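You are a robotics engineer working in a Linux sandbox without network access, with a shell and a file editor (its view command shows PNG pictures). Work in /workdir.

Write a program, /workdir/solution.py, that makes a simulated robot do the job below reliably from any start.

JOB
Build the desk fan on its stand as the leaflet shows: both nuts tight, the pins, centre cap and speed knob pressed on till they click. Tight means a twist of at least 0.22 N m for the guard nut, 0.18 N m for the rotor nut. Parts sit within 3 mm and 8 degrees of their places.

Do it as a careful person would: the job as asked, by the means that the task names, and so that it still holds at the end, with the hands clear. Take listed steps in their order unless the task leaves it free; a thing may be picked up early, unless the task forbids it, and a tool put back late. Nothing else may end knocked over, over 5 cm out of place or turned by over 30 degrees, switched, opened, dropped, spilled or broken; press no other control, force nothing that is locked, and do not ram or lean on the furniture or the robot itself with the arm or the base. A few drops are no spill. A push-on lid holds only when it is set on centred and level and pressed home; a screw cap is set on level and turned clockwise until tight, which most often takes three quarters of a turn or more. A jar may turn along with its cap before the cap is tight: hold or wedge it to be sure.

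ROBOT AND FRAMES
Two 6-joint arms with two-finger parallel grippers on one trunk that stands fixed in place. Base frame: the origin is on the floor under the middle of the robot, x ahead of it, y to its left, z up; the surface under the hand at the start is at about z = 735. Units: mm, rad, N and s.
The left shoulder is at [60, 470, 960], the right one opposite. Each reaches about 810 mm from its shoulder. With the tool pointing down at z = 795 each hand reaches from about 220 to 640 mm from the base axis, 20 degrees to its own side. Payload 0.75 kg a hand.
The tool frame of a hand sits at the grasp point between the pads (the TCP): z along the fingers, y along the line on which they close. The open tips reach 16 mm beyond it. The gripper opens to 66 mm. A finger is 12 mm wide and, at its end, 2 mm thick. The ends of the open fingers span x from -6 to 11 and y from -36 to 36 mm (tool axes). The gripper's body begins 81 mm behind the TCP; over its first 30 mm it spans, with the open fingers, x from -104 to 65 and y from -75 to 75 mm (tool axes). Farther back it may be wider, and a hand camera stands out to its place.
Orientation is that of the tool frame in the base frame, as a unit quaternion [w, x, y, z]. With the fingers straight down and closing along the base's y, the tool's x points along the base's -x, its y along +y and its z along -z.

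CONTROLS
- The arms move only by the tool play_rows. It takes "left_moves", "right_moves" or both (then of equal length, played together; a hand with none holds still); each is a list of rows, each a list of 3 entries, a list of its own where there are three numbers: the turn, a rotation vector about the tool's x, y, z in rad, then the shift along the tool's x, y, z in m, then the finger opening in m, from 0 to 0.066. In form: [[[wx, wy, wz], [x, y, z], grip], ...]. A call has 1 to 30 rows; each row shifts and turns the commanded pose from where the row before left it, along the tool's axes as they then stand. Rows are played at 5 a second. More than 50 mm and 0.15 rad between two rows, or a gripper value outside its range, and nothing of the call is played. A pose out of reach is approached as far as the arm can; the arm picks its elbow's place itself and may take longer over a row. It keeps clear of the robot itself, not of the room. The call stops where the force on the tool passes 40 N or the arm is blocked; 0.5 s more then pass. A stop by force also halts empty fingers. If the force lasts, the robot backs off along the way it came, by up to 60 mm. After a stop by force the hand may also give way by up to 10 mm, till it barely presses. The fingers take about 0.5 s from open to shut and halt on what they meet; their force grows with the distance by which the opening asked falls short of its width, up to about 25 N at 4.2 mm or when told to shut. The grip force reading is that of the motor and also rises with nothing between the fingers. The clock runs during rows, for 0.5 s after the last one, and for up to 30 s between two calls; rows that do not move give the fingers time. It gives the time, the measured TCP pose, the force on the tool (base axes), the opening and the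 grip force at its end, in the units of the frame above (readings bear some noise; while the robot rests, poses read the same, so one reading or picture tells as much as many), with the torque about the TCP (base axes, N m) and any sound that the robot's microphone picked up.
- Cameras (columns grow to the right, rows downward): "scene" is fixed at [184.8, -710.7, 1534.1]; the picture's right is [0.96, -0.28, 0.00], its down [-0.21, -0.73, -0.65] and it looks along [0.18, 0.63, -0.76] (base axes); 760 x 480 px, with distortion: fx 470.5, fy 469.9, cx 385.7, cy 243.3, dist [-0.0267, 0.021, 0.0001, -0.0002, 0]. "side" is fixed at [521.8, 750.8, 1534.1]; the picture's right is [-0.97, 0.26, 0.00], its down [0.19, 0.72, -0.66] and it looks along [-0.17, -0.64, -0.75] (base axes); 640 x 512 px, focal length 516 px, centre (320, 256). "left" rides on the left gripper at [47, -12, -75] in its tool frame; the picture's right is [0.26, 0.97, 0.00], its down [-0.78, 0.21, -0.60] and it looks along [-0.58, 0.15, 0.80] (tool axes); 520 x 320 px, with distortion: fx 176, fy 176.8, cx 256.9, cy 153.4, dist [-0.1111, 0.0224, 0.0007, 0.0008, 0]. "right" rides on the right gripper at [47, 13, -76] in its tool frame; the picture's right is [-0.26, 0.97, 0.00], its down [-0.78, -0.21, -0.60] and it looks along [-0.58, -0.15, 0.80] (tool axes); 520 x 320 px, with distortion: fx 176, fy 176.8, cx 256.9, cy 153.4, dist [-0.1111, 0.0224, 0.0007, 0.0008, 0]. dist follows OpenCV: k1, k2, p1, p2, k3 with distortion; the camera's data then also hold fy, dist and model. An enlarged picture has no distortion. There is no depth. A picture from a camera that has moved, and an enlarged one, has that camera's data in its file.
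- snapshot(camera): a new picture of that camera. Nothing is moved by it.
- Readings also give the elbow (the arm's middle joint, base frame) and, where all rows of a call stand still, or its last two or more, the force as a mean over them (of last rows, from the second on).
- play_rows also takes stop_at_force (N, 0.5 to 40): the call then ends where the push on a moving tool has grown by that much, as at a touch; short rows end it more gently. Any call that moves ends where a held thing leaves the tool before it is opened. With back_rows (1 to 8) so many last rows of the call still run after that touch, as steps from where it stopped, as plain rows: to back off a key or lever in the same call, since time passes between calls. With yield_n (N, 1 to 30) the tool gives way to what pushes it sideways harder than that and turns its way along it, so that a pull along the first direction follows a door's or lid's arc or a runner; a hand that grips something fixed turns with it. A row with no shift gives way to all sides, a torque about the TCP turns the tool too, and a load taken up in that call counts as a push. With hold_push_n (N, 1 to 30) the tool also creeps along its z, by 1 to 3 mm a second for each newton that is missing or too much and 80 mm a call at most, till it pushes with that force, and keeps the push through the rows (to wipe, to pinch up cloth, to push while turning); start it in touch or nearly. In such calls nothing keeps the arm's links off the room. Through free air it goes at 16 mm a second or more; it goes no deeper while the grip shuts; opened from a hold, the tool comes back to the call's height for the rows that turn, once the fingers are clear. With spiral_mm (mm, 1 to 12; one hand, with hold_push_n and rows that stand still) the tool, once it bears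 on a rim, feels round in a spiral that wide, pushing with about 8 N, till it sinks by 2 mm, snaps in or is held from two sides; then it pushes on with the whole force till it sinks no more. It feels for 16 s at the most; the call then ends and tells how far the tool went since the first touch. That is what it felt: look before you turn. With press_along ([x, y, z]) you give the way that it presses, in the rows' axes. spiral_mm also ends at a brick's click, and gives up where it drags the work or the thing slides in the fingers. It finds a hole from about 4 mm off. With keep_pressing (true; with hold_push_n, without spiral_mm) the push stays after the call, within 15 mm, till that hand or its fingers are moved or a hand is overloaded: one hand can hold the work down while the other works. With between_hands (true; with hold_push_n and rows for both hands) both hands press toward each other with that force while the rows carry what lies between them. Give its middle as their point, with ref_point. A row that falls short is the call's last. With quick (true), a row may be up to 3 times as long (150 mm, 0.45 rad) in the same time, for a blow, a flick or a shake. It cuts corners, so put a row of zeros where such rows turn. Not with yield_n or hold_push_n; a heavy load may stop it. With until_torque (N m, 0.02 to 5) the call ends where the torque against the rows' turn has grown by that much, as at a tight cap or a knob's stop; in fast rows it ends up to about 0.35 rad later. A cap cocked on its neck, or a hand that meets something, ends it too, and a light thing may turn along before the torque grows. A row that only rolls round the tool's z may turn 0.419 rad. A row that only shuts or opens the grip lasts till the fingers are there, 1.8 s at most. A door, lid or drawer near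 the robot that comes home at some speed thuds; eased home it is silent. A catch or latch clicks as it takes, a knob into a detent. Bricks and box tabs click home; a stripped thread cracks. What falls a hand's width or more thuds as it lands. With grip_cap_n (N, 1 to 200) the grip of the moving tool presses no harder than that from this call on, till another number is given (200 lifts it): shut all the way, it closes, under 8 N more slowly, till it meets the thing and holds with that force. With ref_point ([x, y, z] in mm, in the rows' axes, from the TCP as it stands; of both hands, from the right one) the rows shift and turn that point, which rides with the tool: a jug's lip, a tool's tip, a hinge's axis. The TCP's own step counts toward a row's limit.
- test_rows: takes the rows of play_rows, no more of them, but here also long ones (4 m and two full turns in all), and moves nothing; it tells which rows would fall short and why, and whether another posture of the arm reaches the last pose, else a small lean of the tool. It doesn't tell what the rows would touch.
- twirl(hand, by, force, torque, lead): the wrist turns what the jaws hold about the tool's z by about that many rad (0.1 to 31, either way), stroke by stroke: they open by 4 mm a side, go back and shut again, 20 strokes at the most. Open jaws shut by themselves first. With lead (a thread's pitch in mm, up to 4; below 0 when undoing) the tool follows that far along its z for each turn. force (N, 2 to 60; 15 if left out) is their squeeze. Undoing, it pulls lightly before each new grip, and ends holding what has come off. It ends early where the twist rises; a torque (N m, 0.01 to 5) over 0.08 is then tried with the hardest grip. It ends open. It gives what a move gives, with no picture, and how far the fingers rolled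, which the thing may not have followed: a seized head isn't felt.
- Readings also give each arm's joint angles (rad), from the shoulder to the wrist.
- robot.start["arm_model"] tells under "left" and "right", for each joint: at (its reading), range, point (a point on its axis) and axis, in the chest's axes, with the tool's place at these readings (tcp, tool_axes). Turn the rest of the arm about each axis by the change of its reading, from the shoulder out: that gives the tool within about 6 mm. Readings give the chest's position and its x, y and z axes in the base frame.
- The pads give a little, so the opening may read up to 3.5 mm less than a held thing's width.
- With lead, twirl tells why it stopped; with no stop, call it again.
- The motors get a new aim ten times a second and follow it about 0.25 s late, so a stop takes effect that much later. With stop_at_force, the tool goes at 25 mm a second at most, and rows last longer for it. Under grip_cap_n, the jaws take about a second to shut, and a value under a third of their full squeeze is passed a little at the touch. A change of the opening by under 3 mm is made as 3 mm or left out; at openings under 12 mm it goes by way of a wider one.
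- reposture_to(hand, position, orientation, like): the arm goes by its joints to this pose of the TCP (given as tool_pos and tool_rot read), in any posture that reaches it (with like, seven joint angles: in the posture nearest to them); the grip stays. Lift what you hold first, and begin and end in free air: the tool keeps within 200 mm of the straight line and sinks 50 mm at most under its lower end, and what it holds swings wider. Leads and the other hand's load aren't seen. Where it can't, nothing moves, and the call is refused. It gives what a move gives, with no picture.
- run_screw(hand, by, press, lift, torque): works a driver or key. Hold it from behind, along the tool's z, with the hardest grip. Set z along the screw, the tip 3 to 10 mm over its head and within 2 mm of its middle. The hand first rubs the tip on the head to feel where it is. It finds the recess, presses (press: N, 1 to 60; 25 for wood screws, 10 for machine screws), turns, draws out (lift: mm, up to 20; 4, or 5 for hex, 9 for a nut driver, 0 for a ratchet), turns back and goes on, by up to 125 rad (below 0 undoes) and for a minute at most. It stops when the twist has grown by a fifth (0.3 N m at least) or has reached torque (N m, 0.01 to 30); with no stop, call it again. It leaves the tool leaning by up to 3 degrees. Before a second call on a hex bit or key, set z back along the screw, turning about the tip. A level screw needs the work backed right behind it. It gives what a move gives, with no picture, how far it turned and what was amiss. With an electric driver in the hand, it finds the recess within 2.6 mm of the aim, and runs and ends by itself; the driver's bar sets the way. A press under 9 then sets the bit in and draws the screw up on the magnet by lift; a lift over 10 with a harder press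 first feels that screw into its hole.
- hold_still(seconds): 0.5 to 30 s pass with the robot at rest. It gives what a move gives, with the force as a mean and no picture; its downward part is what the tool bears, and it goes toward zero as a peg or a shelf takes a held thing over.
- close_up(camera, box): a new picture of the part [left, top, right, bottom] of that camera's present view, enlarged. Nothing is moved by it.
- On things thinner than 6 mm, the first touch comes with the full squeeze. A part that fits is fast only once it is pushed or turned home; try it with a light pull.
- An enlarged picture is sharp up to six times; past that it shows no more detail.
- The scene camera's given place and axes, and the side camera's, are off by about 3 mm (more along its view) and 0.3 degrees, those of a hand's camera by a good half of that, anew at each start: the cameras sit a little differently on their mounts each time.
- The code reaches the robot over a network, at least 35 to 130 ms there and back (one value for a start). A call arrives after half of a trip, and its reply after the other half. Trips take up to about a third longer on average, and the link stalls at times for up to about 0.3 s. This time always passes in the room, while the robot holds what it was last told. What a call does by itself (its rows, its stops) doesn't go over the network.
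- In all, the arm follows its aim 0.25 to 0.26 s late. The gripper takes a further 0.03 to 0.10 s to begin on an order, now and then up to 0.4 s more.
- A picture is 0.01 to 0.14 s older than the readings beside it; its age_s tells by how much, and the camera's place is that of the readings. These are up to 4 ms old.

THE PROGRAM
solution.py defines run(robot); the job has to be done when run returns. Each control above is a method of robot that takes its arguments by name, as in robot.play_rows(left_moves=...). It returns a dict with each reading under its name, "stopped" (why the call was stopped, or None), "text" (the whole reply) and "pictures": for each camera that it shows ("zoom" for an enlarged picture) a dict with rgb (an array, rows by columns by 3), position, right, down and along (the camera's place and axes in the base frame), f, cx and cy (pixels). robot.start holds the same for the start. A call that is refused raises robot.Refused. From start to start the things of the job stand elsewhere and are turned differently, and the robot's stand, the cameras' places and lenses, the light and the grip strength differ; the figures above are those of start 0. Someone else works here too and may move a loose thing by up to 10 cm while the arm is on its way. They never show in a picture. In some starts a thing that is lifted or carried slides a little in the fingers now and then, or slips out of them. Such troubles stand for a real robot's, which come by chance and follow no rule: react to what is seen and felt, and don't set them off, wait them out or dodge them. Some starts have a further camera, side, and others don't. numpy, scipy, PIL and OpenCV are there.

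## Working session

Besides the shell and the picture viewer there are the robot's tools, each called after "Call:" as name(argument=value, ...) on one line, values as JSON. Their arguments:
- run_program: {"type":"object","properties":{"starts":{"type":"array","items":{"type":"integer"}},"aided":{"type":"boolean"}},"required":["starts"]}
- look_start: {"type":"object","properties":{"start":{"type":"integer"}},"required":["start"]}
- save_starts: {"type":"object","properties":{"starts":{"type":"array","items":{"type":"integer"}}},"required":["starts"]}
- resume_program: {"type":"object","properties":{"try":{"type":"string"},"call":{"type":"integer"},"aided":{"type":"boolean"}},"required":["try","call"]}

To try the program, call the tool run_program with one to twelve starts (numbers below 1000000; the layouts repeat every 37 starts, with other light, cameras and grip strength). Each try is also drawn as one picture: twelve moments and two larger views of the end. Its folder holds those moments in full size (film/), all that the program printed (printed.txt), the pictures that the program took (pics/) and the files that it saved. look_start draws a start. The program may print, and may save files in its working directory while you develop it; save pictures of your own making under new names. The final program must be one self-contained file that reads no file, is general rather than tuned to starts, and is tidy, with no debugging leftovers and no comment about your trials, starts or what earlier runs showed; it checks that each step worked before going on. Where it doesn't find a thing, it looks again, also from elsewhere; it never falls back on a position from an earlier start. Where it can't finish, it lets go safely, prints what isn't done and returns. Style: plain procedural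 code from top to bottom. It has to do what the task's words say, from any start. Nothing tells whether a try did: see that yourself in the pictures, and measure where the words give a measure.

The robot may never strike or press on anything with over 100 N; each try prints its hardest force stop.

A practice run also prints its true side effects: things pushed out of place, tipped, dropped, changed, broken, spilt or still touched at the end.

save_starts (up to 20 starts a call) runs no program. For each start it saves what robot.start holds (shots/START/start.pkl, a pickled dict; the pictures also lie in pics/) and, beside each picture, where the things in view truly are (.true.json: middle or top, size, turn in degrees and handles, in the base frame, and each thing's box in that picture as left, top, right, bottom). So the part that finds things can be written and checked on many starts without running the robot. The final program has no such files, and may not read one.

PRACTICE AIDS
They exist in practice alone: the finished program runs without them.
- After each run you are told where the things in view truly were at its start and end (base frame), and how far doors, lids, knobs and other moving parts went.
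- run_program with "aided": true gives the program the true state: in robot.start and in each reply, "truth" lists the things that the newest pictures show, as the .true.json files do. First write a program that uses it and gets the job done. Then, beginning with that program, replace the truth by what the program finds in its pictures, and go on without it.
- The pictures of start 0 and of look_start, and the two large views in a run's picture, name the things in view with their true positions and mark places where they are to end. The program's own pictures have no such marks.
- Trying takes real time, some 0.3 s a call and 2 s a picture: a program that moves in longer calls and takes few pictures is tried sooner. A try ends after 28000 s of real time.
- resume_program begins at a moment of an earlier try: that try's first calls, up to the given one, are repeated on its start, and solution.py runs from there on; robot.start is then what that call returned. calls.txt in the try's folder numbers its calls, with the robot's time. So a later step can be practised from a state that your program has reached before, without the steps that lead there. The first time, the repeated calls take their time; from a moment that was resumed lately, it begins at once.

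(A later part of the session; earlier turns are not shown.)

```bash
cd /workdir/dev/src; cat 57_survey.py 60_planning.py
```

```text
# ---------------------------------------------------------------- finding the parts on the table

CORNER, CELL, CELLS = np.array([150, -640]), np.array([350, 272]), (2, 5)  # the table is searched cell by cell
GRID = np.moveaxis(np.indices(CELL * CELLS), 0, -1) + CORNER
# kind: how many there are; a mark (place, ring radius, colour, radius and colour of a ring around it); yaws to try
LOOKS = {"stand": (1, (0, 0, 96), 15, "dark", 31, "white", np.arange(18) * 20),
         "rear guard": (1, (0, 0, 43), 89, "white", 116, "wood", np.arange(6) * 15),
         "front guard": (1, (0, 0, 16), 89, "white", 116, "wood", np.arange(6) * 15),
         "rack": (1, (0, 0, 22), 14, "black", 72, "wood", np.arange(9) * 20),
         "cover": (1, (0, 0, 15), 21, "teal", 36, "wood", [0]),
         "blade": (4, (40, -5, 9), 12, "teal", 30, "wood", np.arange(12) * 30),
         "cap": (1, (0, 0, 10), 14, "teal", 26, "wood", [0]),
         "hub": (1, (0, 0, 18), 22, "white", 36, "wood", np.arange(3) * 30),
         "guard nut": (1, (0, 0, 12), 21, "grey", 34, "wood", [0]),
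         "rotor nut": (1, (0, 0, 18), 9, "grey", 21, "wood", [0]),
         "knob": (1, (0, 0, 15), 9, "black", 20, "wood", [0]),
         "pin": (4, (0, 0, 6), 3.5, "orange", 14, "wood", np.arange(8) * 45),
         "spacer": (1, (0, 0, 7), 7.5, "brass", 17, "wood", [0])}


def grown(mask, by):
    return cv2.distanceTransform(np.uint8(~mask), cv2.DIST_L2, 3) <= by * 1.001


def top_view(camera, eye, tiles):
    """The tiles as one picture that looks straight down from the eye, with a pixel for each mm of the table."""
    points = np.dstack([GRID, np.full(GRID.shape[:2], JOB.table + 8)])
    rgb, inmost = np.zeros(points.shape, np.uint8), np.zeros(GRID.shape[:2])
    for tile in tiles:
        uv = np.float32(project(tile, points))
        inside = np.minimum(uv, tile["size"] - 1 - uv).min(-1)
        rgb[inside > inmost] = np.maximum(cv2.remap(tile["rgb"], uv, None, cv2.INTER_LINEAR), 1)[inside > inmost]
        inmost = np.maximum(inmost, inside)
    masks = colours_in(rgb)
    return dict(masks, filled=grown(~(masks["wood"] & masks["bright"]), 2), camera=camera, rgb=rgb, size=(CELL * CELLS)[::-1], dist=None,
                pose=frame(eye, np.array([[0, 1, 0], [1, 0, 0], [0, 0, -1]])), f=eye[2] - JOB.table - 8,
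                centre=(eye[:2] - CORNER)[::-1])


def scan(camera):
    view, tiles = whole_view(camera), []
    eye = view["pose"][:3, 3]
    for cell in np.ndindex(CELLS):
        (x0, y0), (x1, y1) = CORNER + CELL * cell, CORNER + CELL * cell + CELL
        corners = rectangle(x0, x1, y0, y1, JOB.table + 8)
        if camera not in HANDS or norm(corners.mean(0) - eye) < 560:
            tiles.append(zoom(camera, corners, 2))
    return top_view(camera, eye, [tile for tile in tiles if tile])


def colours_in(rgb):
    """A mask for each colour, judged against the table's wood so that the light and the camera do not matter."""
    r, g, b = np.moveaxis(np.log(cv2.blur(np.float32(rgb), (3, 3)) + 6), -1, 0)
    warm = (r - g > 0.06) & (b - g < -0.15) & (g > 3.7)
    red, blue, light = (x - np.median(np.r_[x[warm], 0]) for x in (r - g, b - g, g))
    plain = (abs(red + 0.25) < 0.13) & (blue > 0.22) & (rgb[..., 1] > 0)
    return {"wood": (abs(red) < 0.1) & (abs(blue) < 0.18) & (light > -1.1),
            "teal": (red < -0.45) & (abs(blue - 0.32) < 0.17), "orange": (red > 0.2) & (blue < 0.05),
            "brass": (blue < -0.2) & (red < 0.3),
            "white": plain & (light > 0.22), "dark": plain & (light < 0.22),
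            "grey": plain & (abs(light + 0.15) < 0.45), "black": plain & (light < -0.35), "bright": light > -0.5}


def ring_mean(mask, radius):
    n = int(radius + 3)
    kernel = np.float32(np.maximum(2 - abs(np.hypot(*np.mgrid[-n:n + 1, -n:n + 1]) - radius), 0))
    return cv2.filter2D(np.float32(mask), -1, kernel / kernel.sum(), borderType=cv2.BORDER_CONSTANT)


def resting(kind):
    """A part's pose on the table, at the origin."""
    return frame((0, 0, JOB.table + 6.45), about_y(PI / 2)) if kind == "pin" else upright(z=JOB.table)


def marks_in(view, kind):
    """Where the kind's mark shows in the top view, the clearest first."""
    _, mark, inner, colour, outer, around, _ = LOOKS[kind]
    z = apply(resting(kind), mark)[2]
    scale = view["f"] / (view["pose"][2, 3] - z)
    inside, outside = ring_mean(view[colour], inner * scale), ring_mean(view[around], outer * scale)
    score = cv2.GaussianBlur(inside * (0.4 + outside), (0, 0), 2)
    peaks = (score == cv2.dilate(score, np.ones((int(min(outer, 30)) | 1,) * 2))) & (inside > 0.4) & (outside > 0.22)
    return on_level(view, np.argwhere(peaks)[np.argsort(-score[peaks]), ::-1], z)


def pose_at(view, kind, seed, screen):
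    """The best fit of a part of that kind that has its mark near the seed."""
    _, mark, inner, *_, yaws = LOOKS[kind]
    reach, turn = (20, 20, 1.5) if kind == "rack" else (5, 5, 1.5), np.ptp(yaws[:2]) / 2.5 + 0.1
    fits = []
    for yaw in yaws:
        X = upright(yaw=yaw * DEG) @ resting(kind)
        arm = X[:3, :3] @ mark
        X, cov = frame(seed - arm, X[:3, :3]), carried(spread(reach, (0.4, 0.4, turn)), -arm)
        start = search(SHAPES[kind], X, cov, [view], screen, 400)
        found = refine(SHAPES[kind], start, X, cov * 2, [view], screen, (4, 3, 2.5, 2.5))
        outline = apply(found["pose"], sample(SHAPES[kind], found["pose"], view, screen, 1.5)["P"])
        u, v = np.round(project(view, outline)).astype(int).T
        fits.append(dict(found, match=found["match"] * (view["filled"][v, u].sum() / max(len(u), 1)) ** 2))
    return max(fits, key=lambda f: f["match"] * min(f["count"], 20))


def sightings(view, kind, wanted, taken):
    """Up to so many poses of parts of that kind in the top view, apart from the taken pairs of shape and pose."""
    screen, seeds = joined(*taken, *robot_parts(view["camera"])), marks_in(view, kind)
    seeds = seeds[(distances(joined(*taken), seeds) > 4) & (seeds[:, 0] > JOB.edge - 15)]
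    found = []
    for seed in seeds[:wanted + 4]:
        if all(norm(apply(f["pose"], LOOKS[kind][1]) - seed) > 20 for f in found):
            f = pose_at(view, kind, seed, screen)
            say("  seed", kind, seed.round(), round(f["match"], 2), round(f["count"]))  # dev
            found += [f] if f["match"] > 0.55 and f["count"] > 10 else []
        if sum(f["match"] > 0.8 for f in found) == wanted:
            break
    return [f["pose"] for f in sorted(found, key=lambda f: -f["match"])[:wanted]]


# ---------------------------------------------------------------- planning grips and ways

TIP = np.array([3.0, 0.0, 15.0])  # where the fingers pinch, in the tool's frame
# kind: the width between the fingers, the height of the fingertips on the part, and the gap at each open finger
GRIPS = {"stand": (32, 101, 8), "knob": (26, 6, 7), "rear guard": (4, 34, 8), "guard nut": (50, 4.5, 7),
         "spacer": (20, 4, 7), "hub": (52, 8, 7), "blade": (11, 18, 6), "cover": (52, 7, 7),
         "rotor nut": (28, 6, 7), "front guard": (44, 53, 8), "pin": (13, 4.2, 6), "cap": (38, 3.5, 7)}
TILTS = (0, 15, 28, 38, 47)
RELAY = 1.5  # what it costs to put a part down on its way and take it anew


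def tips_at(p, yaw, tilt):
    """The tool's pose with the lower corner of its fingertips at the height of p."""
    return pointing(np.add(p, (0, 0, 4 * abs(np.sin(tilt)))), yaw, tilt) @ frame(-TIP)


def raised(T, mm):
    return frame((0, 0, mm)) @ T


def robot_body(hand):
    """The arm's own foot, and the place where the other arm is parked."""
    shape, (x, y, z) = new_shape(), SHOULDER[hand]
    add_disc(shape, JOB.table, JOB.table + 190, 104, x=x, y=y)
    add_disc(shape, JOB.table + 190, z + 50, 64, x=x, y=y)
    add_block(shape, rectangle(-50, 150, -y * 0.25, -y, JOB.table + 240), (0, 0, 330))
    return shape


def hand_balls(opening):
    """Balls (place and radius) that fill the hand."""
    balls = [(x, side * (opening / 2 + y), z, r) for side in (-1, 1)
             for z, x0, x1, y, r in ((15, 0, 7.5, 1, 1), (9, -1.5, 8, 2.3, 2), (1, -3, 8.5, 4.3, 3),
                                     (-9, -5, 9, 6.8, 4.7), (-22, -7, 10, 10, 7), (-42, -17, 16, 14, 10),
                                     (-65, -17, 16, 14, 10))
             for x in (x0, (x0 + x1) / 2, x1)]
    balls += [(x, y, -97, 17) for x in (-16, 16) for y in (-60, -30, 0, 30, 60)]
    balls += [(50, y, -84, 16) for y in (-12, 12)] + [(x, y, -103, 22) for x in (-84, -50) for y in (-8, 8)]
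    balls += [(-88, 0, -135, 28), (-45, 0, -135, 28), (0, 0, -135, 42), (0, 0, -185, 38)]
    return np.array(balls, float)


def distances(shape, points):
    """How far each point lies from the shape's solids."""
    t, out = shape["tubes"], np.full(len(points), 1e3)
    if len(t):
        axis, length = unit(t[:, 3:6] - t[:, :3]), norm(t[:, 3:6] - t[:, :3], axis=1)
        along = points @ axis.T - (t[:, :3] * axis).sum(1)
        square = (points ** 2).sum(1)[:, None] - 2 * points @ t[:, :3].T + (t[:, :3] ** 2).sum(1) - along ** 2
        radius = np.sqrt(np.maximum(square, 0))
        across = np.maximum(radius - t[:, 6:8].max(1), np.where(t[:, 8] > 0, t[:, 8] - radius, -1e3))
        beyond = np.maximum(-along, along - length)
        outside = np.hypot(np.maximum(across, 0), np.maximum(beyond, 0))
        out = (outside + np.minimum(np.maximum(across, beyond), 0)).min(1)
    for planes in shape["blocks"]:
        out = np.minimum(out, (points @ planes[:, :3].T - planes[:, 3]).max(1))
    return out


def standing(*left_out):
    """The pairs of shape and pose of all things in the room."""
    return [(shape_of(name), where(name)) for name in parts() if name not in left_out] + JOB.walls


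def obstacles(hand, things):
    """What the hand must keep clear of: each thing's shape, the inverse of its pose, and its size."""
    return [(shape, inv(X), norm(shape["edges"][:, :3], axis=1).max())
            for shape, X in things + [(robot_body(hand), np.eye(4))]]


def room_around(balls, things, enough=30.0):
    """Each ball's distance to the nearest thing, as far as it is less than enough."""
    room = np.full(len(balls), enough)
    for shape, back, size in things:
        points = apply(back, balls[:, :3])
        near = norm(points, axis=1) < size + balls[:, 3] + enough
        if near.any():
            room[near] = np.minimum(room[near], distances(shape, points[near]) - balls[near, 3])
    return room


def forearm_balls(hand, q):
    _, points, _ = linkage(hand, q)
    return np.c_[np.linspace(points[3], points[2], 6), np.full(6, 40.0)]


def arm_cost(hand, T, rise):
    """How awkward it is for the arm to come down by rise mm to each tool pose; infinite where it cannot."""
    low, high = joints_to(hand, T), joints_to(hand, raised(T, rise))
    elbow = np.minimum(low[..., 2], high[..., 2])
    roll = np.maximum(abs(low), abs(high))[..., [3, 5]].max(-1)
    cost = (12 * np.maximum(0.95 - elbow, 0) ** 2 + 4 * np.maximum(0.6 - low[..., 4], 0) + 8 * np.maximum(roll - 2.5, 0)
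            + 0.1 * abs(low[..., 5]) + 2 * np.arccos(np.clip(-T[..., 2, 2], -1, 1)) ** 2)
    return np.where(np.isnan(cost), np.inf, cost)


def crowding(hand, T, opening, things, rise):
    """How tight it is for the hand to come down by rise mm to T with its fingers so far open."""
    balls = hand_balls(opening)
    wanted = np.clip(2 + 0.12 * (15 - balls[:, 2]), 2, 14)
    balls[:, :3] = apply(T, balls[:, :3])
    swept = [balls + (0, 0, z, 0) for z in np.linspace(0, rise, 4)]
    room = room_around(np.concatenate(swept + [forearm_balls(hand, joints_to(hand, T))]), things)
    beside = room[:4 * len(balls)].reshape(4, -1).min(0)
    beside = np.minimum(beside, balls[:, 2] - balls[:, 3] - JOB.table + 2 * (balls[:, 3] < 2.5))
    share = min((beside / wanted).min(), room[4 * len(balls):].min() / 15)
    return np.inf if share < 0.5 else 3 * max(1.6 - share, 0) ** 2


def grips_on(kind, X):
    """The tool poses, in the part's frame, that hold it as it stands or lies at X, and the widths that they meet."""
    width, height, _ = GRIPS[kind]
    tilts, turns = np.array(TILTS) * DEG, np.arange(24) * PI / 12
    if lean_of(X) > 45 * DEG:
        middle, heading = apply(X, (0, 0, 7)), np.arctan2(-X[1, 2], -X[0, 2])
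        grips = [(inv(X) @ tips_at((*middle[:2], JOB.table + 3.5), heading + turn, tilt * DEG), width)
                 for turn in (0, PI) for tilt in (-36, -28, -15, 0, 15, 28, 36, 45)]
    elif kind == "blade":
        grips = [(tips_at((0, 0, height), k * PI / 2, tilt), (width, 6.4)[k % 2]) for k in range(4) for tilt in tilts]
    elif kind == "rear guard":
        grips = [(upright(yaw=turn) @ tips_at((89, 0, height), side * PI / 2, tilt), width)
                 for turn in turns[np.isin(np.arange(24) % 6, (0, 1, 5))] for side in (-1, 1) for tilt in tilts]
    else:
        grips = [(tips_at((0, 0, height), turn, tilt), width) for turn in turns for tilt in tilts]
    return np.array([T for T, _ in grips]), np.array([w for _, w in grips], float)


def holding_costs(poses, grips, openings, things, rise, head_start=0.0, span=np.inf):
    """The cost of each hand, pose of the part and grip. Only those are worked out that, with their head start,
    come within span of the best; the others count as infinite."""
    tools, known, things = poses[:, None] @ grips, {}, [obstacles(hand, things) for hand in HANDS]
    cost = np.array([arm_cost(hand, tools, rise) for hand in HANDS])
    total, best, out = cost + head_start, np.inf, np.full(cost.shape, np.inf)
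    for h, p, g in zip(*np.unravel_index(np.argsort(total, None), total.shape)):
        if total[h, p, g] >= best + span:
            break
        key = (h, openings[g], *np.round(tools[p, g, :3].ravel(), 1))
        if key not in known:
            known[key] = crowding(HANDS[h], tools[p, g], openings[g], things[h], rise)
        out[h, p, g] = cost[h, p, g] + known[key]
        best = min(best, total[h, p, g] + known[key])
    return out


def taking_costs(name, things):
    """The grips on the part, their widths, the openings for them, and the cost of each hand and grip."""
    kind, X = NODES[name]["kind"], where(name)
    grips, widths = grips_on(kind, X)
    openings = np.minimum(widths + 2 * GRIPS[kind][2], 66)
    return grips, widths, openings, holding_costs(X[None], grips, openings, things + [(shape_of(name), X)], 35)


def footprint(shape, X):
    """The outline of a thing on the table's map."""
    return cv2.convexHull(np.int32(apply(X, shape["edges"][:, :3])[:, 1::-1] - CORNER[::-1]))


def free_spots(name, X):
    """Poses in which the part could rest elsewhere on the table as it does at X, and what each adds to the cost."""
    free = JOB.ground.copy()
    for shape, Y in standing(name) + JOB.planned:
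        cv2.fillConvexPoly(free, footprint(shape, Y), 0)
    (v, u), radius = cv2.minEnclosingCircle(footprint(shape_of(name), X))
    middle = np.r_[CORNER + (u, v), 0]
    room = cv2.distanceTransform(free, cv2.DIST_L2, 3)[::25, ::25] - radius
    places, room = np.c_[GRID[::25, ::25][room > 14], np.zeros((room > 14).sum())], room[room > 14]
    turns = np.array([upright(yaw=k * PI / 6) @ moved(X, -middle) for k in range(12)])
    detour = 0.001 * norm(places - middle, axis=1) + 0.02 * np.maximum(40 - room, 0)
    return (frame(places)[:, None] @ turns).reshape(-1, 4, 4), np.repeat(detour, len(turns))


def plan(name, goals, rise, straight=False, aside=False, relay=RELAY):
    """The easiest way to take the part to one of the goals, or to a spot on the table if it is easier to go on
    from there (with aside, in any case). With straight, only a grip along its axis will do at the goal."""
    others = standing(name)
    grips, widths, openings, taking = taking_costs(name, others)
    barred = np.where(straight & (grips[:, 2, 2] > -0.999), np.inf, 0)
    putting = holding_costs(goals, grips, widths + 8, [] if aside else others, rise, barred, 4) + barred

    def best_of(total, poses, final):
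        h, p, g = np.unravel_index(total.argmin(), total.shape)
        return {"cost": total.min(), "hand": HANDS[h], "grip": grips[g], "width": widths[g], "opening": openings[g],
                "goal": poses[p], "index": p, "final": final}

    best, onward = best_of(taking + putting + (np.inf if aside else 0), goals, True), putting.min(1, keepdims=True)
    if best["cost"] <= taking.min() + onward.min() + relay:
        return best
    spots, detour = free_spots(name, where(name))
    reach = np.array([arm_cost(hand, spots[:, None] @ grips, 35) for hand in HANDS])
    least = (taking + reach).min((0, 2)) + (reach + onward).min((0, 2)) + detour + relay
    for k in np.argsort(least)[:150]:
        if least[k] + 0.2 >= best["cost"]:
            break
        second = holding_costs(spots[k:k + 1], grips, openings, others + JOB.planned, 35, onward, 0) + onward
        first = holding_costs(spots[k:k + 1], grips, openings, others, 35, taking + second.min(), 0) + taking
        best = min(best, best_of(first + second.min() + detour[k] + relay, spots[k:k + 1], False),
                   key=lambda way: way["cost"])
    return best


def held_by(hand):
    return next((name for name in parts() if NODES[name]["parent"] == hand), None)


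def way_is_clear(hand, path, opening, things):
    balls, load = hand_balls(opening), held_by(hand)
    if load:
        points = apply(NODES[load]["pose"], skin_of(shape_of(load)))
        balls = np.r_[balls, np.c_[points, np.zeros(len(points))]]
    for a, b in zip(path, path[1:]):
        swept = []
        for q in np.linspace(a, b, 2 + int(norm(b - a) / 0.04)):
            swept += [np.c_[apply(true_tool(hand, q), balls[:, :3]), balls[:, 3]], forearm_balls(hand, q)]
        swept = np.concatenate(swept)
        if min(room_around(swept, things).min(), (swept[:, 2] - swept[:, 3]).min() - JOB.table) < 14:
            return False
    return True


def skin_of(shape):
    """Some points spread over the shape."""
    edges = shape["edges"]
    total = np.cumsum(norm(edges[:, :3] - edges[:, 3:6], axis=1) + 1e-6)
    marks = np.linspace(0, total[-1], 120, endpoint=False)
    index = np.searchsorted(total, marks)
    share = ((total[index] - marks) / np.diff(total, prepend=0)[index])[:, None]
    return edges[index, :3] * share + edges[index, 3:6] * (1 - share)


def column(hand, T, rise):
    """Joint readings from T straight up by rise, or as far as the arm reaches."""
    path = joints_to(hand, np.array([raised(T, z) for z in np.linspace(0, rise, 1 + int(np.ceil(rise / 25)))]))
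    return list(itertools.takewhile(lambda q: not np.isnan(q).any(), path))


def travel(hand, T, opening=None):
    """Goes up, across and down to T, as low as is clear."""
    start, things = where(hand), obstacles(hand, standing(held_by(hand)))
    widest = max(ARMS[hand]["opening"], opening or 0)
    home = joints_to(hand, pointing((350, 290 * SIDE[hand], JOB.table + 330), -0.55 * SIDE[hand], 20 * DEG))
    for via in ([], [home]):
        for level in np.arange(min(start[2, 3], T[2, 3]), JOB.table + 380, 20):
            rising = [ARMS[hand]["q"]] + column(hand, start, max(level - start[2, 3], 0))[1:]
            sinking = column(hand, T, max(level - T[2, 3], 0))[::-1]
            if sinking and way_is_clear(hand, rising[-1:] + via + sinking[:1], widest, things):
                return follow(hand, rising[1:] + via + sinking, opening, rest=1)
    raise Trouble(f"no clear way for the {hand} arm")


def park(hand):
    """Folds the arm over the robot's own stand, out of the cameras' way."""
    T = pointing((60, 240 * SIDE[hand], JOB.table + 260), -PI / 2 * SIDE[hand])
    if norm(gap(where(hand), T)[:3]) > 40:
        travel(hand, T)


def other_hand(hand):
    return HANDS[1 - HANDS.index(hand)]
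```

```bash
cd /workdir/dev/src; cat 65_finding.py 70_handling.py 75_site.py
```

```text
# ---------------------------------------------------------------- surveying the table

ON_TABLE = spread((1e3, 1e3, 0.1), (0.05, 0.05, 1e3))
PATROL = ((400, -0.95), (380, -0.45), (260, -0.2), (470, -0.7), (470, -0.2), (330, 0.15), (300, -1.1))


def names_of(kind):
    count = LOOKS[kind][0]
    return [kind] if count == 1 else [f"{kind} {k + 1}" for k in range(count)]


def rest_on_table(name):
    """Takes in that the part rests on the table."""
    X, rest = where(name), resting(NODES[name]["kind"])
    axis = unit(X[:3, 2] * [1, 1, 0]) if lean_of(rest) > 1 else np.array([0, 0, 1.0])
    pose = frame((*X[:2, 3], rest[2, 3]), rot(np.cross(X[:3, 2], axis)) @ X[:3, :3])
    pin_down(name, None, pose, spread((1e3, 1e3, 0.2), (2, 2, 1e3)) if lean_of(rest) > 1 else ON_TABLE)


def spotted(name, kind, X, camera):
    """Takes in that the camera has shown the part at X."""
    eye = where(camera + " camera")
    sight = unit(apply(inv(eye), X[:3, 3]))
    cov = spread(1.5, 5)
    cov[:3, :3] += np.outer(sight, sight) * 20 ** 2
    if name not in NODES:
        add_node(name, None, X, cov, kind=kind)
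    put_node(name, camera + " camera", inv(eye) @ X, cov)
    hang(name, None)
    rest_on_table(name)


def top_views():
    """Views of the table, first from the fixed cameras and then from the hands; the arms keep out of them."""
    for hand in HANDS:
        park(hand)
    for camera in fixed_cameras():
        yield scan(camera)
    for (radius, heading), hand in itertools.product(PATROL, HANDS):
        heading *= SIDE[hand]
        park(other_hand(hand))
        travel(hand, pointing(apply(upright(*SHOULDER[hand][:2], JOB.table, heading), (radius, 0, 250)), heading), 66)
        yield scan(hand)


def find(names):
    """Searches the table for these parts, from as many places as it takes. Gives those that it did not find."""
    missing = list(names)
    for view in top_views():
        for kind in LOOKS:
            wanted = [name for name in names_of(kind) if name in missing]
            taken = [(shape_of(name), where(name)) for name in parts() if name not in missing]
            for name, X in zip(wanted, sightings(view, kind, len(wanted), taken) if wanted else ()):
                spotted(name, kind, X, view["camera"])
                missing.remove(name)
        if not missing:
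            break
    return missing


def calibrate(hand):
    """Learns how the arm's readings err, by looking at the stand and the guards from several postures."""
    park(other_hand(hand))
    for name, turn, height in (("stand", 0.5, 220), ("stand", -0.5, 280), ("guard", 0.0, 160)):
        if name == "guard":
            name = min(("rear guard", "front guard"), key=lambda n: norm(where(n)[:3, 3] - SHOULDER[hand]))
        target = where(name)[:3, 3]
        heading = np.arctan2(*(target - SHOULDER[hand])[1::-1]) + turn
        poses = [pointing(apply(upright(*target, heading), (-back, 0, height)), heading, tilt * DEG)
                 for back, tilt in ((90, 0), (140, 10), (200, 15), (270, 25), (340, 30))]
        things = obstacles(hand, standing())
        for T in poses:
            if arm_cost(hand, T, 0) < 1.5 and crowding(hand, T, 66, things, 0) < 0.1:
                travel(hand, T)
                for large in (name, *sorted({"stand", "rear guard", "front guard"} - {name})):
                    look(hand, large)
                break


def map_ground(view):
    """Notes where the table is bare or has only parts on it, and the leaflet's board behind them."""
    free = np.uint8(view["wood"])
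    depth = free.mean(1)
    first = int(np.argmax(depth > 0.5 * depth.max()))
    for name in parts():
        outline = cv2.convexHull(np.int32(project(view, corners_of(name))))
        cv2.fillConvexPoly(free, outline, 1)
        cv2.polylines(free, [outline], True, 1, 14)
    free = cv2.medianBlur(free, 5)
    free[:first] = 0
    JOB.edge, JOB.ground = CORNER[0] + first, free
    bulky = cv2.morphologyEx(np.uint8((view["rgb"][..., 0] > 0) & (free == 0)), cv2.MORPH_OPEN, np.ones((25, 25)))
    behind = bulky[first + 300:, ::20]
    foot = np.where(behind.any(0) & (free[first:first + 300, ::20].mean(0) > 0.5), behind.argmax(0), np.nan)
    for k in np.flatnonzero(abs(np.diff(foot)) < 8):
        wall = new_shape()
        add_block(wall, rectangle(0, 20, -5, 25, 0), (70, 0, 290))
        JOB.walls.append((wall, upright(JOB.edge + 300 + foot[k:k + 2].min(), CORNER[1] + 20 * k, JOB.table)))


def survey():
    for hand in HANDS:
        find_own_fingers(hand)
    large = ["stand", "rear guard", "front guard"]
    missing = find(large)
    if missing:
        raise Trouble("could not find the " + ", ".join(missing))
    for camera, name in itertools.product(fixed_cameras(), large):
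        look(camera, name)
    for hand in HANDS:
        calibrate(hand)
    missing = find([name for kind in LOOKS for name in names_of(kind) if name not in large])
    for hand in HANDS:
        park(hand)
    map_ground(scan("scene"))
    return missing


# ---------------------------------------------------------------- taking parts and putting them down

def check_load(hand, name):
    """Looks how the part sits in the fingers now."""
    for mm, deg in ((0.6, 1), (2.5, 5), (5, 12)):
        loosen(name, spread((mm, 0.1, mm), (deg / 4, deg, deg / 4)))
        if look(hand, name):
            return
    raise Trouble(f"the {name} is not in the hand as it should be")


def grasp(name, way):
    hand, grip = way["hand"], way["grip"]
    park(other_hand(hand))
    hover = max(35, corners_of(name)[:, 2].max() - apply(where(name) @ grip, TIP)[2] + 12)
    travel(hand, raised(where(name) @ grip, hover), way["opening"])
    loosen(name, spread((1.5, 1.5, 0), (0, 0, 5 * (NODES[name]["kind"] in ("pin", "blade", "hub")))))
    if not look(hand, name):
        raise Trouble(f"the {name} is not where it was")
    slide_to(hand, raised(where(name) @ grip, hover - 22), 8, rest=1)
    look(hand, name)
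    slide_to(hand, where(name) @ grip, 5)
    settle(hand, where(name) @ grip, (1.2, 1.0, 1.5), TIP, 4)
    set_fingers(hand, 0, 4)
    say("grip", name, ARMS[hand]["width"], gap(where(hand), where(name) @ grip)[:3])  # dev
    if not -7 < ARMS[hand]["width"] - way["width"] < 2 or ARMS[hand]["width"] < 1:
        raise Trouble(f"the fingers did not close on the {name}")
    hang(name, hand)
    loosen(name, spread((0.7, 2, 0.4), (2, 1, 3)))


def take(name, way):
    grasp(name, way)
    slide_to(way["hand"], raised(where(way["hand"]), 28), 7, rest=1)
    check_load(way["hand"], name)


def let_go(hand, name, parent, by=10):
    """Opens the fingers by so much and draws the hand up from the part, which stays with parent."""
    set_fingers(hand, min(ARMS[hand]["width"] + by, 66), 3)
    hang(name, parent)
    loosen(name, spread(1.2, 2))
    rebase(hand)
    rise = max(corners_of(name)[:, 2].max() - apply(where(hand), TIP)[2], 0) + 22
    follow(hand, column(hand, where(hand), rise)[1:], rest=1)


def put_down(hand, name, X):
    travel(hand, raised(X @ inv(NODES[name]["pose"]), 18))
    check_load(hand, name)
    for _ in range(4):
        slide_to(hand, raised(X @ inv(NODES[name]["pose"]), -1.5), 4, rest=1)
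        if where(name)[2, 3] - X[2, 3] < 0.7:
            break
    let_go(hand, name, None)
    rest_on_table(name)
    look(hand, name)


def fetch(name, goals, rise, straight=False):
    """Gets the part into a hand that can take it to one of the goals, by way of the table if need be."""
    for k in range(4):
        way = plan(name, goals, rise, straight, relay=RELAY * (1 + k))
        say("PLAN", name, way["hand"], "cost %.2f" % way["cost"], way["final"], way["goal"][:3, 3].round(), "tilt", (np.arccos(-np.array([(where(name) @ way["grip"])[2, 2], (way["goal"] @ way["grip"])[2, 2]])) / DEG).round())  # dev
        if way["cost"] == np.inf:
            break
        take(name, way)
        if way["final"]:
            return way
        put_down(way["hand"], name, way["goal"])
    raise Trouble(f"no way to bring the {name} to its place")


# ---------------------------------------------------------------- a place to build in

POST, LUG = (0, -112.1), 100.0
# kind: its height on the stand
SEATS = {"knob": 19.6, "rear guard": 94.4, "guard nut": 98, "spacer": 109.5, "hub": 119.5, "blade": 123.4,
         "cover": 137.5, "rotor nut": 152.5, "front guard": 134, "pin": 145, "cap": 194.5}


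def seats_for(kind):
    """Every pose, in the stand's frame, that a part of this kind may have on the fan."""
    quarters = np.array([upright(yaw=k * PI / 2) for k in range(4)])
    spins = np.array([upright(z=SEATS[kind], yaw=k * PI / 12) for k in range(24)])
    if kind == "pin":
        return (quarters[:, None] @ upright(yaw=PI / 4) @ upright(LUG) @ spins).reshape(-1, 4, 4)
    if kind in ROUND:
        return upright(*POST) @ spins if kind == "knob" else spins
    return quarters @ upright(17 * (kind == "blade"), 0, SEATS[kind])


def reach_costs(points, tilts=TILTS, rise=35):
    """For each hand, how awkward it is to bring the fingertips to the points."""
    return np.array([np.min([arm_cost(hand, pointing(points + (0, 0, 15), np.arctan2(*(points - SHOULDER[hand]).T[1::-1]),
                                                     tilt * DEG), rise) for tilt in tilts], 0) for hand in HANDS])


def loose_parts():
    return [name for name in parts() if NODES[name]["parent"] is None and name not in ("stand", "rack")]


def stages_to(sites):
    """The poses through which the stand slides to each of the sites."""
    here = where("stand")
    turns = wrap(np.arctan2(sites[:, 1, 0], sites[:, 0, 0]) - yaw_of(here))
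    return np.array([frame(here[:3, 3] + share * (sites - here)[:, :3, 3], about_z(yaw_of(here) + share * turns))
                     for share in np.arange(1, 7) / 6])


def site_costs(sites):
    """How hard it is to build the fan with its stand at each of these poses."""
    def at(x, y, z):
        return (sites @ (x, y, z, 1))[:, :3]

    lugs = [np.array([np.min([arm_cost(hand, pointing(at(LUG * np.cos(a), LUG * np.sin(a), 160), yaws + a + turn,
                                                      -45 * DEG), 30) for turn in np.arange(-2, 3) * 25 * DEG], 0)
                      for hand in HANDS]) for yaws in [np.arctan2(sites[:, 1, 0], sites[:, 0, 0])]
            for a in np.arange(1, 8, 2) * PI / 4]
    placing = {"knob": reach_costs(at(*POST, 25), (0, 15)), "guard nut": 3 * reach_costs(at(0, 0, 102), (0,), 90),
               "rotor nut": 3 * reach_costs(at(0, 0, 158), (0,), 40), "pin": np.mean(np.min(lugs, 1), 0) + np.zeros((2, 1))}
    on_shaft, total, back = 1.5 * reach_costs(at(0, 0, 130), rise=70), 0, np.linalg.inv(stages_to(sites))
    for name in loose_parts():
        kind, outline = NODES[name]["kind"], apply(where(name), skin_of(shape_of(name))[::8])
        taking = np.minimum(reach_costs(outline.mean(0, keepdims=True)), 9)
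        near = back[:, :, :2] @ np.c_[outline, np.ones(len(outline))].T
        under = ((abs(near[:, :, 0]) < 80) & (abs(near[:, :, 1] + 35) < 113)).any((0, 2))
        beside = norm(near[-1].mean(-1), axis=1) < 165 * (kind not in ("knob", "rear guard"))
        in_the_way = (under | beside) * RELAY * (4 if "guard" in kind.split()[1:] else 1)
        total = total + (placing.get(kind, on_shaft) + np.maximum(np.minimum(taking - taking.min(), RELAY), in_the_way)).min(0)
    return total


def choose_site():
    """Where the stand should be: where it is, unless another place is much easier."""
    here = where("stand")
    x, y, yaw = np.mgrid[JOB.edge + 55:600:20, -280:281:20, 0:2 * PI - 0.01:PI / 12].reshape(3, -1)
    sites = frame(np.c_[x, y, 0 * x + JOB.table], about_z(yaw))
    free = JOB.ground.copy()
    if "rack" in NODES:
        cv2.fillConvexPoly(free, footprint(SHAPES["rack"], where("rack")), 0)
    foot = stages_to(sites)[1:, :, :2] @ np.c_[SHAPES["stand"]["edges"][:20, :3], np.ones(20)].T
    u, v = np.moveaxis(np.clip(np.int32(foot - CORNER[:, None]), 0, (CELL * CELLS - 1)[:, None]), 2, 0)
    sites = np.r_[[here], sites[(cv2.distanceTransform(free, cv2.DIST_L2, 3)[u, v] > 6).all((0, 2))]]
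    cost = site_costs(sites) + 4 * (np.arange(len(sites)) > 0) + 0.003 * norm((sites - here)[:, :3, 3], axis=1)
    cost += 0.5 * norm((sites - here)[:, :3, 0], axis=1)
    grips, _, _, taking = taking_costs("stand", standing("stand"))
    best = np.argsort(cost)[:300]
    sliding = np.array([arm_cost(hand, stages_to(sites[best])[:, :, None] @ grips, 20).max(0) for hand in HANDS]) + taking
    choice = best[np.argmin(cost[best] + sliding.min((0, 2)) * (best > 0))]
    say("SITE", here[:2, 3], round(yaw_of(here) / DEG), "->", sites[choice][:2, 3], round(yaw_of(sites[choice]) / DEG), "cost", np.array([cost[choice], cost[0], cost.min()]), sliding.min((0, 2))[best == choice])  # dev
    return sites[choice], choice > 0


def in_the_way(name, planned):
    """Whether the part stands where the planned things are to be, or could not be taken from beside the fan."""
    skin = apply(where(name), skin_of(shape_of(name)))
    low = np.r_[skin, skin * (1, 1, 0) + (0, 0, JOB.table + 10)]
    if min(distances(shape, apply(inv(X), low)).min() for shape, X in planned) < 10:
        return True
    later = taking_costs(name, standing(name, "stand") + planned[:3])[3].min()
    return later > taking_costs(name, standing(name))[3].min() + 3


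def make_room(names, planned):
    """Puts aside those of the parts that are in the way of the planned things."""
    site = JOB.planned[0][1]
    for name in sorted(names, key=lambda n: norm(where(n)[:3, 3] - site[:3, 3])):
        if in_the_way(name, planned):
            kind = NODES[name]["kind"]
            way = plan(name, site @ seats_for(kind), 60, kind.endswith("nut"), aside=True)
            say("ASIDE", name, way["hand"], "cost %.2f" % way["cost"], way["goal"][:3, 3].round())  # dev
            if way["cost"] < np.inf:
                take(name, way)
                put_down(way["hand"], name, way["goal"])


def plan_fan(site):
    JOB.planned = [(SHAPES["stand"], site)] + [(SHAPES[kind], site @ seats_for(kind)[0])
                                               for kind in ("rear guard", "front guard")]


def slide_stand(site):
    """The stand is too heavy for one hand to carry, so it slides over the table with half its weight in the hand."""
    grips, widths, openings, taking = taking_costs("stand", standing("stand"))
    sliding = np.array([arm_cost(hand, stages_to(site[None])[:, :, None] @ grips, 20).max(0) for hand in HANDS])
    h, _, g = np.unravel_index((taking + sliding).argmin(), taking.shape)
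    hand = HANDS[h]
    grasp("stand", {"hand": hand, "grip": grips[g], "width": widths[g], "opening": openings[g]})
    for _ in range(4):
        poses = [raised(X @ grips[g], 13) for X in between(where("stand"), site, 5)]
        if not lead(hand, path_through(hand, poses), rest=2)["stopped"]:
            break
    state(hand, "slid")  # dev
    relax(hand)
    let_go(hand, "stand", None)
    loosen("stand", spread((4, 4, 4), (3, 3, 10)))
    rest_on_table("stand")
    for camera in (*fixed_cameras(), hand):
        look(camera, "stand")


def place_stand():
    site, elsewhere = choose_site()
    plan_fan(site)
    if elsewhere:
        JOB.planned += [(SHAPES["stand"], X) for X in stages_to(site[None])[:, 0]]
        make_room(loose_parts(), JOB.planned[:1] * 3 + JOB.planned[3:])
        slide_stand(site)
        plan_fan(where("stand"))
```

```bash
cd /workdir/dev/src; cat 80_mounting.py 90_job.py ../exp/e10.py ../exp/base.py; cat ../x.sh ../G ../V ../L ../off.py ../lib.py
```

```text
# ---------------------------------------------------------------- mounting a part

# kind: the part that takes it, and its heights on the stand where it meets something narrow
FITS = {"knob": ("stand", 28.2), "rear guard": ("stand", 97.7), "guard nut": ("stand", 109.5),
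        "spacer": ("stand", 167, 136.4), "hub": ("stand", 167, 136.4), "blade": ("hub", 137.5),
        "cover": ("stand", 167, 155), "rotor nut": ("stand", 167), "front guard": ("rear guard", 139),
        "pin": ("front guard", 158.5), "cap": ("front guard", 200.7)}


def fan_for(kind):
    """The stand's frame as the part that takes this kind shows it."""
    base = FITS[kind][0]
    return where(base) @ upright(z=-SEATS.get(base, 0))


def height_of(name):
    return (inv(fan_for(NODES[name]["kind"])) @ where(name))[2, 3]


def mounted():
    return [name for name in parts() if NODES[name]["parent"] not in (None, *HANDS)]


def open_seats(kind):
    seats = seats_for(kind)
    for name in mounted():
        if NODES[name]["kind"] == kind:
            seats = seats[norm((fan_for(kind) @ seats - where(name))[:, :3, 3], axis=1) > 12]
    return seats


def tool_for(name, seat, height):
    """The tool's pose that holds the part over its seat, at this height on the stand."""
    return fan_for(NODES[name]["kind"]) @ raised(seat, height - seat[2, 3]) @ inv(NODES[name]["pose"])


def look_at_fan(cameras, *names):
    """Looks how the stand has shifted, and at these parts."""
    loosen("stand", spread((1, 1, 0), (0, 0, 0.5)))
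    guards = [name for name in mounted() if name in ("rear guard", "front guard")]
    for camera, name in itertools.product(cameras, dict.fromkeys(("stand", *guards[-1:], *names))):
        look(camera, name)


def press(hand, force, rows=5, **options):
    """Presses straight down with this force."""
    arm = ARMS[hand]
    reply = send(hand, [arm["aim"]] * rows, hold_push_n=force, press_along=(-where(hand)[2, :3]).tolist(), **options)
    arm.update(aim=arm["q"] + SAG, side=np.zeros(6))
    return reply


def line_up(hand, name, seat, height):
    """Holds the part just over its way in."""
    slide_to(hand, tool_for(name, seat, height + 5), 5, rest=1)
    check_load(hand, name)
    look_at_fan([hand], FITS[NODES[name]["kind"]][0])
    ok = settle(hand, tool_for(name, seat, height + 2.5), (0.6, 1.2, 0.8), NODES[name]["pose"][:3, 3])
    say("lined up", ok, rel(name))  # dev


def bring(name):
    """Fetches the part and holds it over its place. Gives the hand and the seat."""
    kind = NODES[name]["kind"]
    (base, gate, *_), seats = FITS[kind], open_seats(kind)
    way = fetch(name, fan_for(kind) @ seats, gate - SEATS[kind] + 15, kind.endswith("nut"))
    hand, seat = way["hand"], seats[way["index"]]
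    travel(hand, tool_for(name, seat, gate + 22))
    check_load(hand, name)
    look_at_fan([*fixed_cameras(), hand], base, name)
    return hand, seat


# ---------------------------------------------------------------- when a step fails

def set_down(hand, name):
    """Puts what the hand holds on the nearest free spot of the table."""
    follow(hand, column(hand, where(hand), 60)[1:] or [ARMS[hand]["q"]], rest=1)
    grip, X = inv(NODES[name]["pose"]), where(name)
    rest = resting(NODES[name]["kind"])
    level = frame((*X[:2, 3], rest[2, 3]), rot(np.cross(X[:3, 2], rest[:3, 2])) @ X[:3, :3])
    spots, detour = free_spots(name, level)
    cost = holding_costs(spots, grip[None], [66], standing(name) + JOB.planned, 35, detour[:, None], 0)
    put_down(hand, name, spots[(cost[HANDS.index(hand), :, 0] + detour).argmin()])


def free_hands():
    """Sets down what the hands still hold and draws them back."""
    for hand in HANDS:
        name = held_by(hand)
        relax(hand)
        if name and name != "stand" and ARMS[hand]["width"] > 1.5:
            set_down(hand, name)
        else:
            set_fingers(hand, min(ARMS[hand]["width"] + 12, 66), 3)
            if name:
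                hang(name, None)
            follow(hand, column(hand, where(hand), 60)[1:] or [ARMS[hand]["q"]], rest=1)
    for hand in HANDS:
        park(hand)


def take_stock():
    """Looks whether the loose parts are where they were, and searches for those that are not."""
    gone = [name for name in loose_parts() if not any(look(camera, name, 0.65) for camera in fixed_cameras())]
    say("GONE", gone)  # dev
    missing = find(gone) if gone else []
    say("MISSING", missing)  # dev


def attempt(step, *what):
    for _ in range(4):
        try:
            return step(*what)
        except Trouble as trouble:
            say("TROUBLE", trouble)  # dev
            last = trouble
            free_hands()
            take_stock()
    raise last


def snap(h,name,tag):
    p=where(name)[:3,3]
    for c in (*fixed_cameras(),h): photo(c,p,35 if 'guard' not in name.split()[1:] else 120,tag)
def enter(h,name,seat,gate,depth=6,force=10,sp=3):
    line_up(h,name,seat,gate)
    low=max(gate-depth,seat[2,3]-3)
    push_to(h,tool_for(name,seat,low),2);state(h,'pushed');say(rel(name))
    if height_of(name)>gate-2:
        snap(h,name,'blocked');press(h,force,spiral_mm=sp);state(h,'spiral');say(rel(name))
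def finish(h,name,seat):
    kind=NODES[name]['kind'];base=FITS[kind][0]
    relax(h);let_go(h,name,base);loosen(name,spread((0.5,0.5,2),1));look_at_fan([*fixed_cameras(),h],name);say('DONE',rel(name));snap(h,name,'done')
    pin_down(name,base,inv(where(base))@fan_for(kind)@seat,spread((0.4,0.4,1),(0.7,0.7,1e3 if kind in ROUND else 1.5)))
def clickon(name):
    h,seat=bring(name);kind=NODES[name]['kind']
    enter(h,name,seat,FITS[kind][1],5,25)
    r=press(h,25,10);state(h,'pressed');say(rel(name))
    finish(h,name,seat)
def puton(name):
    h,seat=bring(name);kind=NODES[name]['kind']
    for gate in FITS[kind][1:]: enter(h,name,seat,gate)
    push_to(h,tool_for(name,seat,seat[2,3]-2),3);state(h,'down');say(rel(name))
    if height_of(name)>seat[2,3]+1.5: r=press(h,8,10);state(h,'pressed');say(rel(name))
    finish(h,name,seat)
def roll(h,by,step,**kw):
    a=ARMS[h];n=max(1,int(np.ceil(abs(by)/step)));e=np.eye(6)[5]*-SIDE[h]
    for k in range(0,n,30):
        m=min(30,n-k);q5=a['q'][5]
        r=JOB.robot.play_rows(**{h+'_moves':[[[0,0,by/n],[0,0,0],a['opening']/1000]]*m},**kw);take_readings(r)
        ended='torque' in r['text'].replace('_torque','')
        a['aim']=a['aim']+e*by/n*m
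        if ended or r['stopped']: a['aim'][5]=a['q'][5];break
    return r,ended
def screw(name,torque):
    h,seat=bring(name);kind=NODES[name]['kind'];a=ARMS[h];s=-SIDE[h]
    enter(h,name,seat,FITS[kind][1],5,8,0 or 3) if 0 else None
    line_up(h,name,seat,FITS[kind][1]);push_to(h,tool_for(name,seat,FITS[kind][1]-6),2);state(h,'pushed');say(rel(name));snap(h,name,'on thread')
    width=GRIPS[kind][0]
    for k in range(14):
        q0=a['q'][5];r,ended=roll(h,2.85-s*a['q'][5],0.2,until_torque=torque)
        say('stroke',k,round(s*(a['q'][5]-q0),2),ended,r[h+'_torque'],rel(name));state(h)
        if ended:
            for j in range(6):
                if 2.9-s*a['q'][5]<0.1: break
                q0=a['q'][5];r,e=roll(h,0.04,0.02);say('  more',round(s*(a['q'][5]-q0),3),r[h+'_torque'])
                if abs(r[h+'_torque'][2])>torque*1.3: break
        set_fingers(h,width+12,2);hang(name,'stand');rebase(h)
        roll(h,-2.85-s*a['q'][5],0.41);rebase(h)
        loosen(name,spread((0.3,0.3,2),0.5));look_at_fan([h,*fixed_cameras()],name);say('NUT',rel(name),rel('stand',None))
        if ended or k==13: break
        T=fan_for(kind)@frame((0,0,height_of(name)+GRIPS[kind][1]-1+15));T[:3,:3]=T[:3,:3]@pointing((0,0,0),yaw_of(inv(T)@where(h)@frame(R=about_y(PI))))[:3,:3]
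        ok=settle(h,T,(0.8,1,1),(0,0,0),4);say('regrip',ok,gap(where(h),T)[:3])
        set_fingers(h,0,3);hang(name,h)
    snap(h,name,'screwed');hang(name,h);finish(h,name,seat)
def one(name):
        if name=='stand': place_stand()
        elif name=='room': make_room([n for n in loose_parts() if n!='rear guard'],JOB.planned)
        elif name.split()[0] in('knob','pin','cap'): clickon(name)
        elif name.endswith('nut'): screw(name,0.25 if name=='guard nut' else 0.2)
        else: puton(name)
def build(steps):
    for name in steps:
        say('=====',name);attempt(one,name);checkpoint(name)
ALL=['stand','knob','room','rear guard','guard nut','spacer','hub',*names_of('blade'),'cover','rotor nut','front guard',*names_of('pin'),'cap']
def main(robot):
    begin(robot);say('missing',survey());checkpoint('survey')
    build(ALL)
import gzip, pickle, traceback, os, time
np.set_printoptions(precision=2,suppress=True,linewidth=200)
DEV=SimpleNamespace(n=0,log=open('log.txt','w'),data=[],t=0.0,calls=0,hand=None,real=time.time())
def say(*a):
    print('%6.1f c%d'%(DEV.t,DEV.calls),*a,file=DEV.log,flush=True)
def drawn(view, items, screen=None, text=None):
    im=view['rgb'][:,:,::-1].astype(np.float32);im=np.ascontiguousarray(np.clip(im*np.clip(110/im.mean(),1,2.5),0,255).astype(np.uint8))
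    for k,(shape,X) in enumerate(items):
        m=sample(shape,X,view,screen,5.0,900)
        if not len(m['w']): continue
        uv,n,J=imaged(m,X,view);off,cl=nearest_edges(view,uv,n,2.5)
        for p,ok in zip(uv,(cl>0.5)&(abs(off)<1.3)):
            cv2.circle(im,tuple(int(v) for v in np.round(p*16)),12,(0,255,0) if ok else (0,0,255),-1,cv2.LINE_AA,4)
    if text: cv2.putText(im,text,(3,14),0,0.5,(0,255,255),1)
    return im
def seen(name,view,shape,found,screen,good,X):
    DEV.n+=1;g=gap(X,found['pose'])
    txt='%03d %s %s m%.2f n%d s%.0f %s'%(DEV.n,view['camera'],name,found['match'],found['count'],found['surprise'],'' if good else 'BAD')
    say('  see',txt,g[:3].round(1),(g[3:]/DEG).round(1))
    cv2.imwrite('v%03d.jpg'%DEV.n,drawn(view,[(shape,found['pose'])],screen,txt),[1,85])
    if view['camera'] in HANDS: DEV.data.append(dict(n=DEV.n,name=name,cam=view['camera'],q=ARMS[view['camera']]['q'].copy(),rel=inv(view['pose'])@found['pose'],R=view['pose'][:3,:3],info=found['info'],good=good,parent=NODES[name]['parent'],match=found['match']))
def photo(camera,p,size=30,text=''):
    v=zoom(camera,np.array([p],float),size)
    if v is not None:
        DEV.n+=1;cv2.imwrite('v%03d.jpg'%DEV.n,drawn(v,[],None,'%03d %s'%(DEV.n,text)),[1,85]);say('  photo',DEV.n,camera,text)
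class Spy:
    def __init__(s,r): s.r=r;s.start=r.start;s.Refused=r.Refused
    def __getattr__(s,k):
        def f(**kw):
            r=getattr(s.r,k)(**kw);DEV.calls+=1
            if 'time' in r:
                DEV.t=r['time']
                extra=[l for l in r['text'].split('\n') if not l.startswith(('stop','time:','left_','right_','chest','left joints allow','right joints allow'))]
                if extra or r.get('stopped'): say('  <',k,r.get('stopped'),extra)
            return r
        return f
KIND={'fan stand':'stand','brass spacer':'spacer','rotor hub':'hub','fan blade':'blade','hub cover':'cover','guard pin':'pin'}
def true_pose(t):
    k=KIND.get(t['name'],t['name']);X=upright(*t['centre'][:2],735,t['yaw']*DEG)
    if k=='stand': X=X@upright(0,35)
    if k=='blade': X=X@upright(-29,0)
    if k=='pin': X=X@frame((0,0,6.45),rot((0,PI/2,0)))
    return k,X
def from_truth(truth):
    n={}
    for t in truth:
        k,X=true_pose(t);n[k]=n.get(k,0)+1
        add_node(k+(' %d'%n[k] if k in('blade','pin') else ''),None,X,spread((2,2,0.1),(0.05,0.05,0.01 if k in ROUND and k!='pin' else 3)),kind=k)
def run(robot):
    try: main(Spy(robot))
    except Exception: print(traceback.format_exc().strip().split("\n")[-1][:150]);say(traceback.format_exc())
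    say('end; real',round(time.time()-DEV.real))
    pickle.dump((DEV.data,NODES,JOB.cov,ARMS,CAMERAS and {k:{a:b for a,b in v.items() if a in('pose','f','dist','centre','size')} for k,v in CAMERAS.items()}),open('state.pkl','wb'))
def checkpoint(tag):
    cams={k:{a:b for a,b in v.items() if a in('pose','f','dist','centre','size')} for k,v in CAMERAS.items()}
    job={k:v for k,v in vars(JOB).items() if k!='robot'}
    with gzip.open('ck_%s.pkl.gz'%tag.replace(' ','_'),'wb') as f: pickle.dump((NODES,ARMS,cams,job,DEV.calls,DEV.t),f)
    say('CHECKPOINT',tag,'real',round(time.time()-DEV.real))
def restore(robot,path):
    n,a,c,job,DEV.calls,DEV.t=pickle.load(gzip.open(path));NODES.update(n);ARMS.update(a);CAMERAS.update(c);vars(JOB).update(job);JOB.robot=robot
def azimuth(hand,p): return np.arctan2(*(np.array(p)-SHOULDER[hand])[1::-1])
def state(h,tag=''):
    a=ARMS[h];say(tag,'tip',apply(where(h),TIP).round(1),'w',a['width'],'F',a['force'],'pre',gap(tool_at(h,a['q']),tool_at(h,a['aim']-SAG))[:3].round(1))
def rel(name,other='stand'):
    g=inv(where(other))@where(name);return '%s rel %s %s'%(name,g[:3,3],(rotvec(g)/DEG).round(1))
cd /workdir/dev; cat exp/base.py "$@" > exp/cur.py; python build.py exp/cur.py
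#!/bin/bash
# G start [from-pattern] [n]: log without the see lines
d=$(/workdir/dev/L $1 $RUN); grep -v -e "  see " -e "  seed" -e "  photo" -e "None \[.stops so far[^,]*,[^,]*\]$" -e CHECKPOINT -e "^ *[0-9.]* c[0-9]*  tip " $d/log.txt | sed -n "/${2:-SITE}/,\$p" | grep -v "^  File\|^    .*(\|^ *[~^]" | cut -c1-${W:-230} | head -${3:-60}
#!/bin/bash
# V start cols width n...  montage of v pictures of the newest run
d=$(/workdir/dev/L $1 $RUN); c=$2; w=$3; shift 3; f=""; for n in "$@"; do f="$f $d/v$(printf %03d $((10#$n))).jpg"; done
python /workdir/dev/mont.py /workdir/view/a.png $c $w 1.0 $f
#!/bin/bash
# L start [run]: path of newest run folder
ls -d /workdir/runs/${2}*_start$1 | tail -1
# offline: restore a checkpoint and stub the robot
from lib import *
import gzip
def restore(path):
    n,a,c,job,*_=pickle.load(gzip.open(path));NODES.clear();NODES.update(n);ARMS.update(a);CAMERAS.update(c);vars(JOB).update(job)
def plot(items=(),name='a'):
    im=np.dstack([JOB.ground*90+40]*3).astype(np.uint8)
    for n in parts():
        cv2.polylines(im,[footprint(shape_of(n),where(n))],True,(0,255,255),1);cv2.putText(im,n,tuple(footprint(shape_of(n),where(n))[0,0]),0,0.4,(255,255,255),1)
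    for s,X in list(JOB.walls)+list(items): cv2.polylines(im,[footprint(s,X)],True,(0,0,255),1)
    return im
import glob as _g, sys as _s
_s.path.insert(0,'/workdir/dev')
for _f in sorted(_g.glob('/workdir/dev/src/*.py')): exec(compile(open(_f).read(),_f,'exec'))
import pickle, json, time
from mont import mont
np.set_printoptions(precision=2,suppress=True,linewidth=200)
def draw(view, items, screen=None, scale=1, gain=1.2, text=None):
    im=np.clip(view['rgb'][:,:,::-1]*gain,0,255).astype(np.uint8)
    if scale!=1: im=cv2.resize(im,None,fx=scale,fy=scale,interpolation=cv2.INTER_CUBIC)
    im=np.ascontiguousarray(im)
    for k,(shape,X) in enumerate(items):
        m=sample(shape,X,view,screen,4.0,1500)
        if not len(m['w']): continue
        uv,n,J=imaged(m,X,view);off,cl=nearest_edges(view,uv,n,2.5)
        for p,ok in zip((uv+0.5)*scale-0.5,(cl>0.5)&(abs(off)<1.3)):
            cv2.circle(im,tuple(int(v) for v in np.round(p*16)),10,((0,255,0),(255,255,0),(0,255,255))[k%3] if ok else (0,0,255),-1,cv2.LINE_AA,4)
    if text: cv2.putText(im,text,(3,14),0,0.45,(0,255,255),1)
    return im
def say(*a): print(*a)
def seen(*a): pass
```

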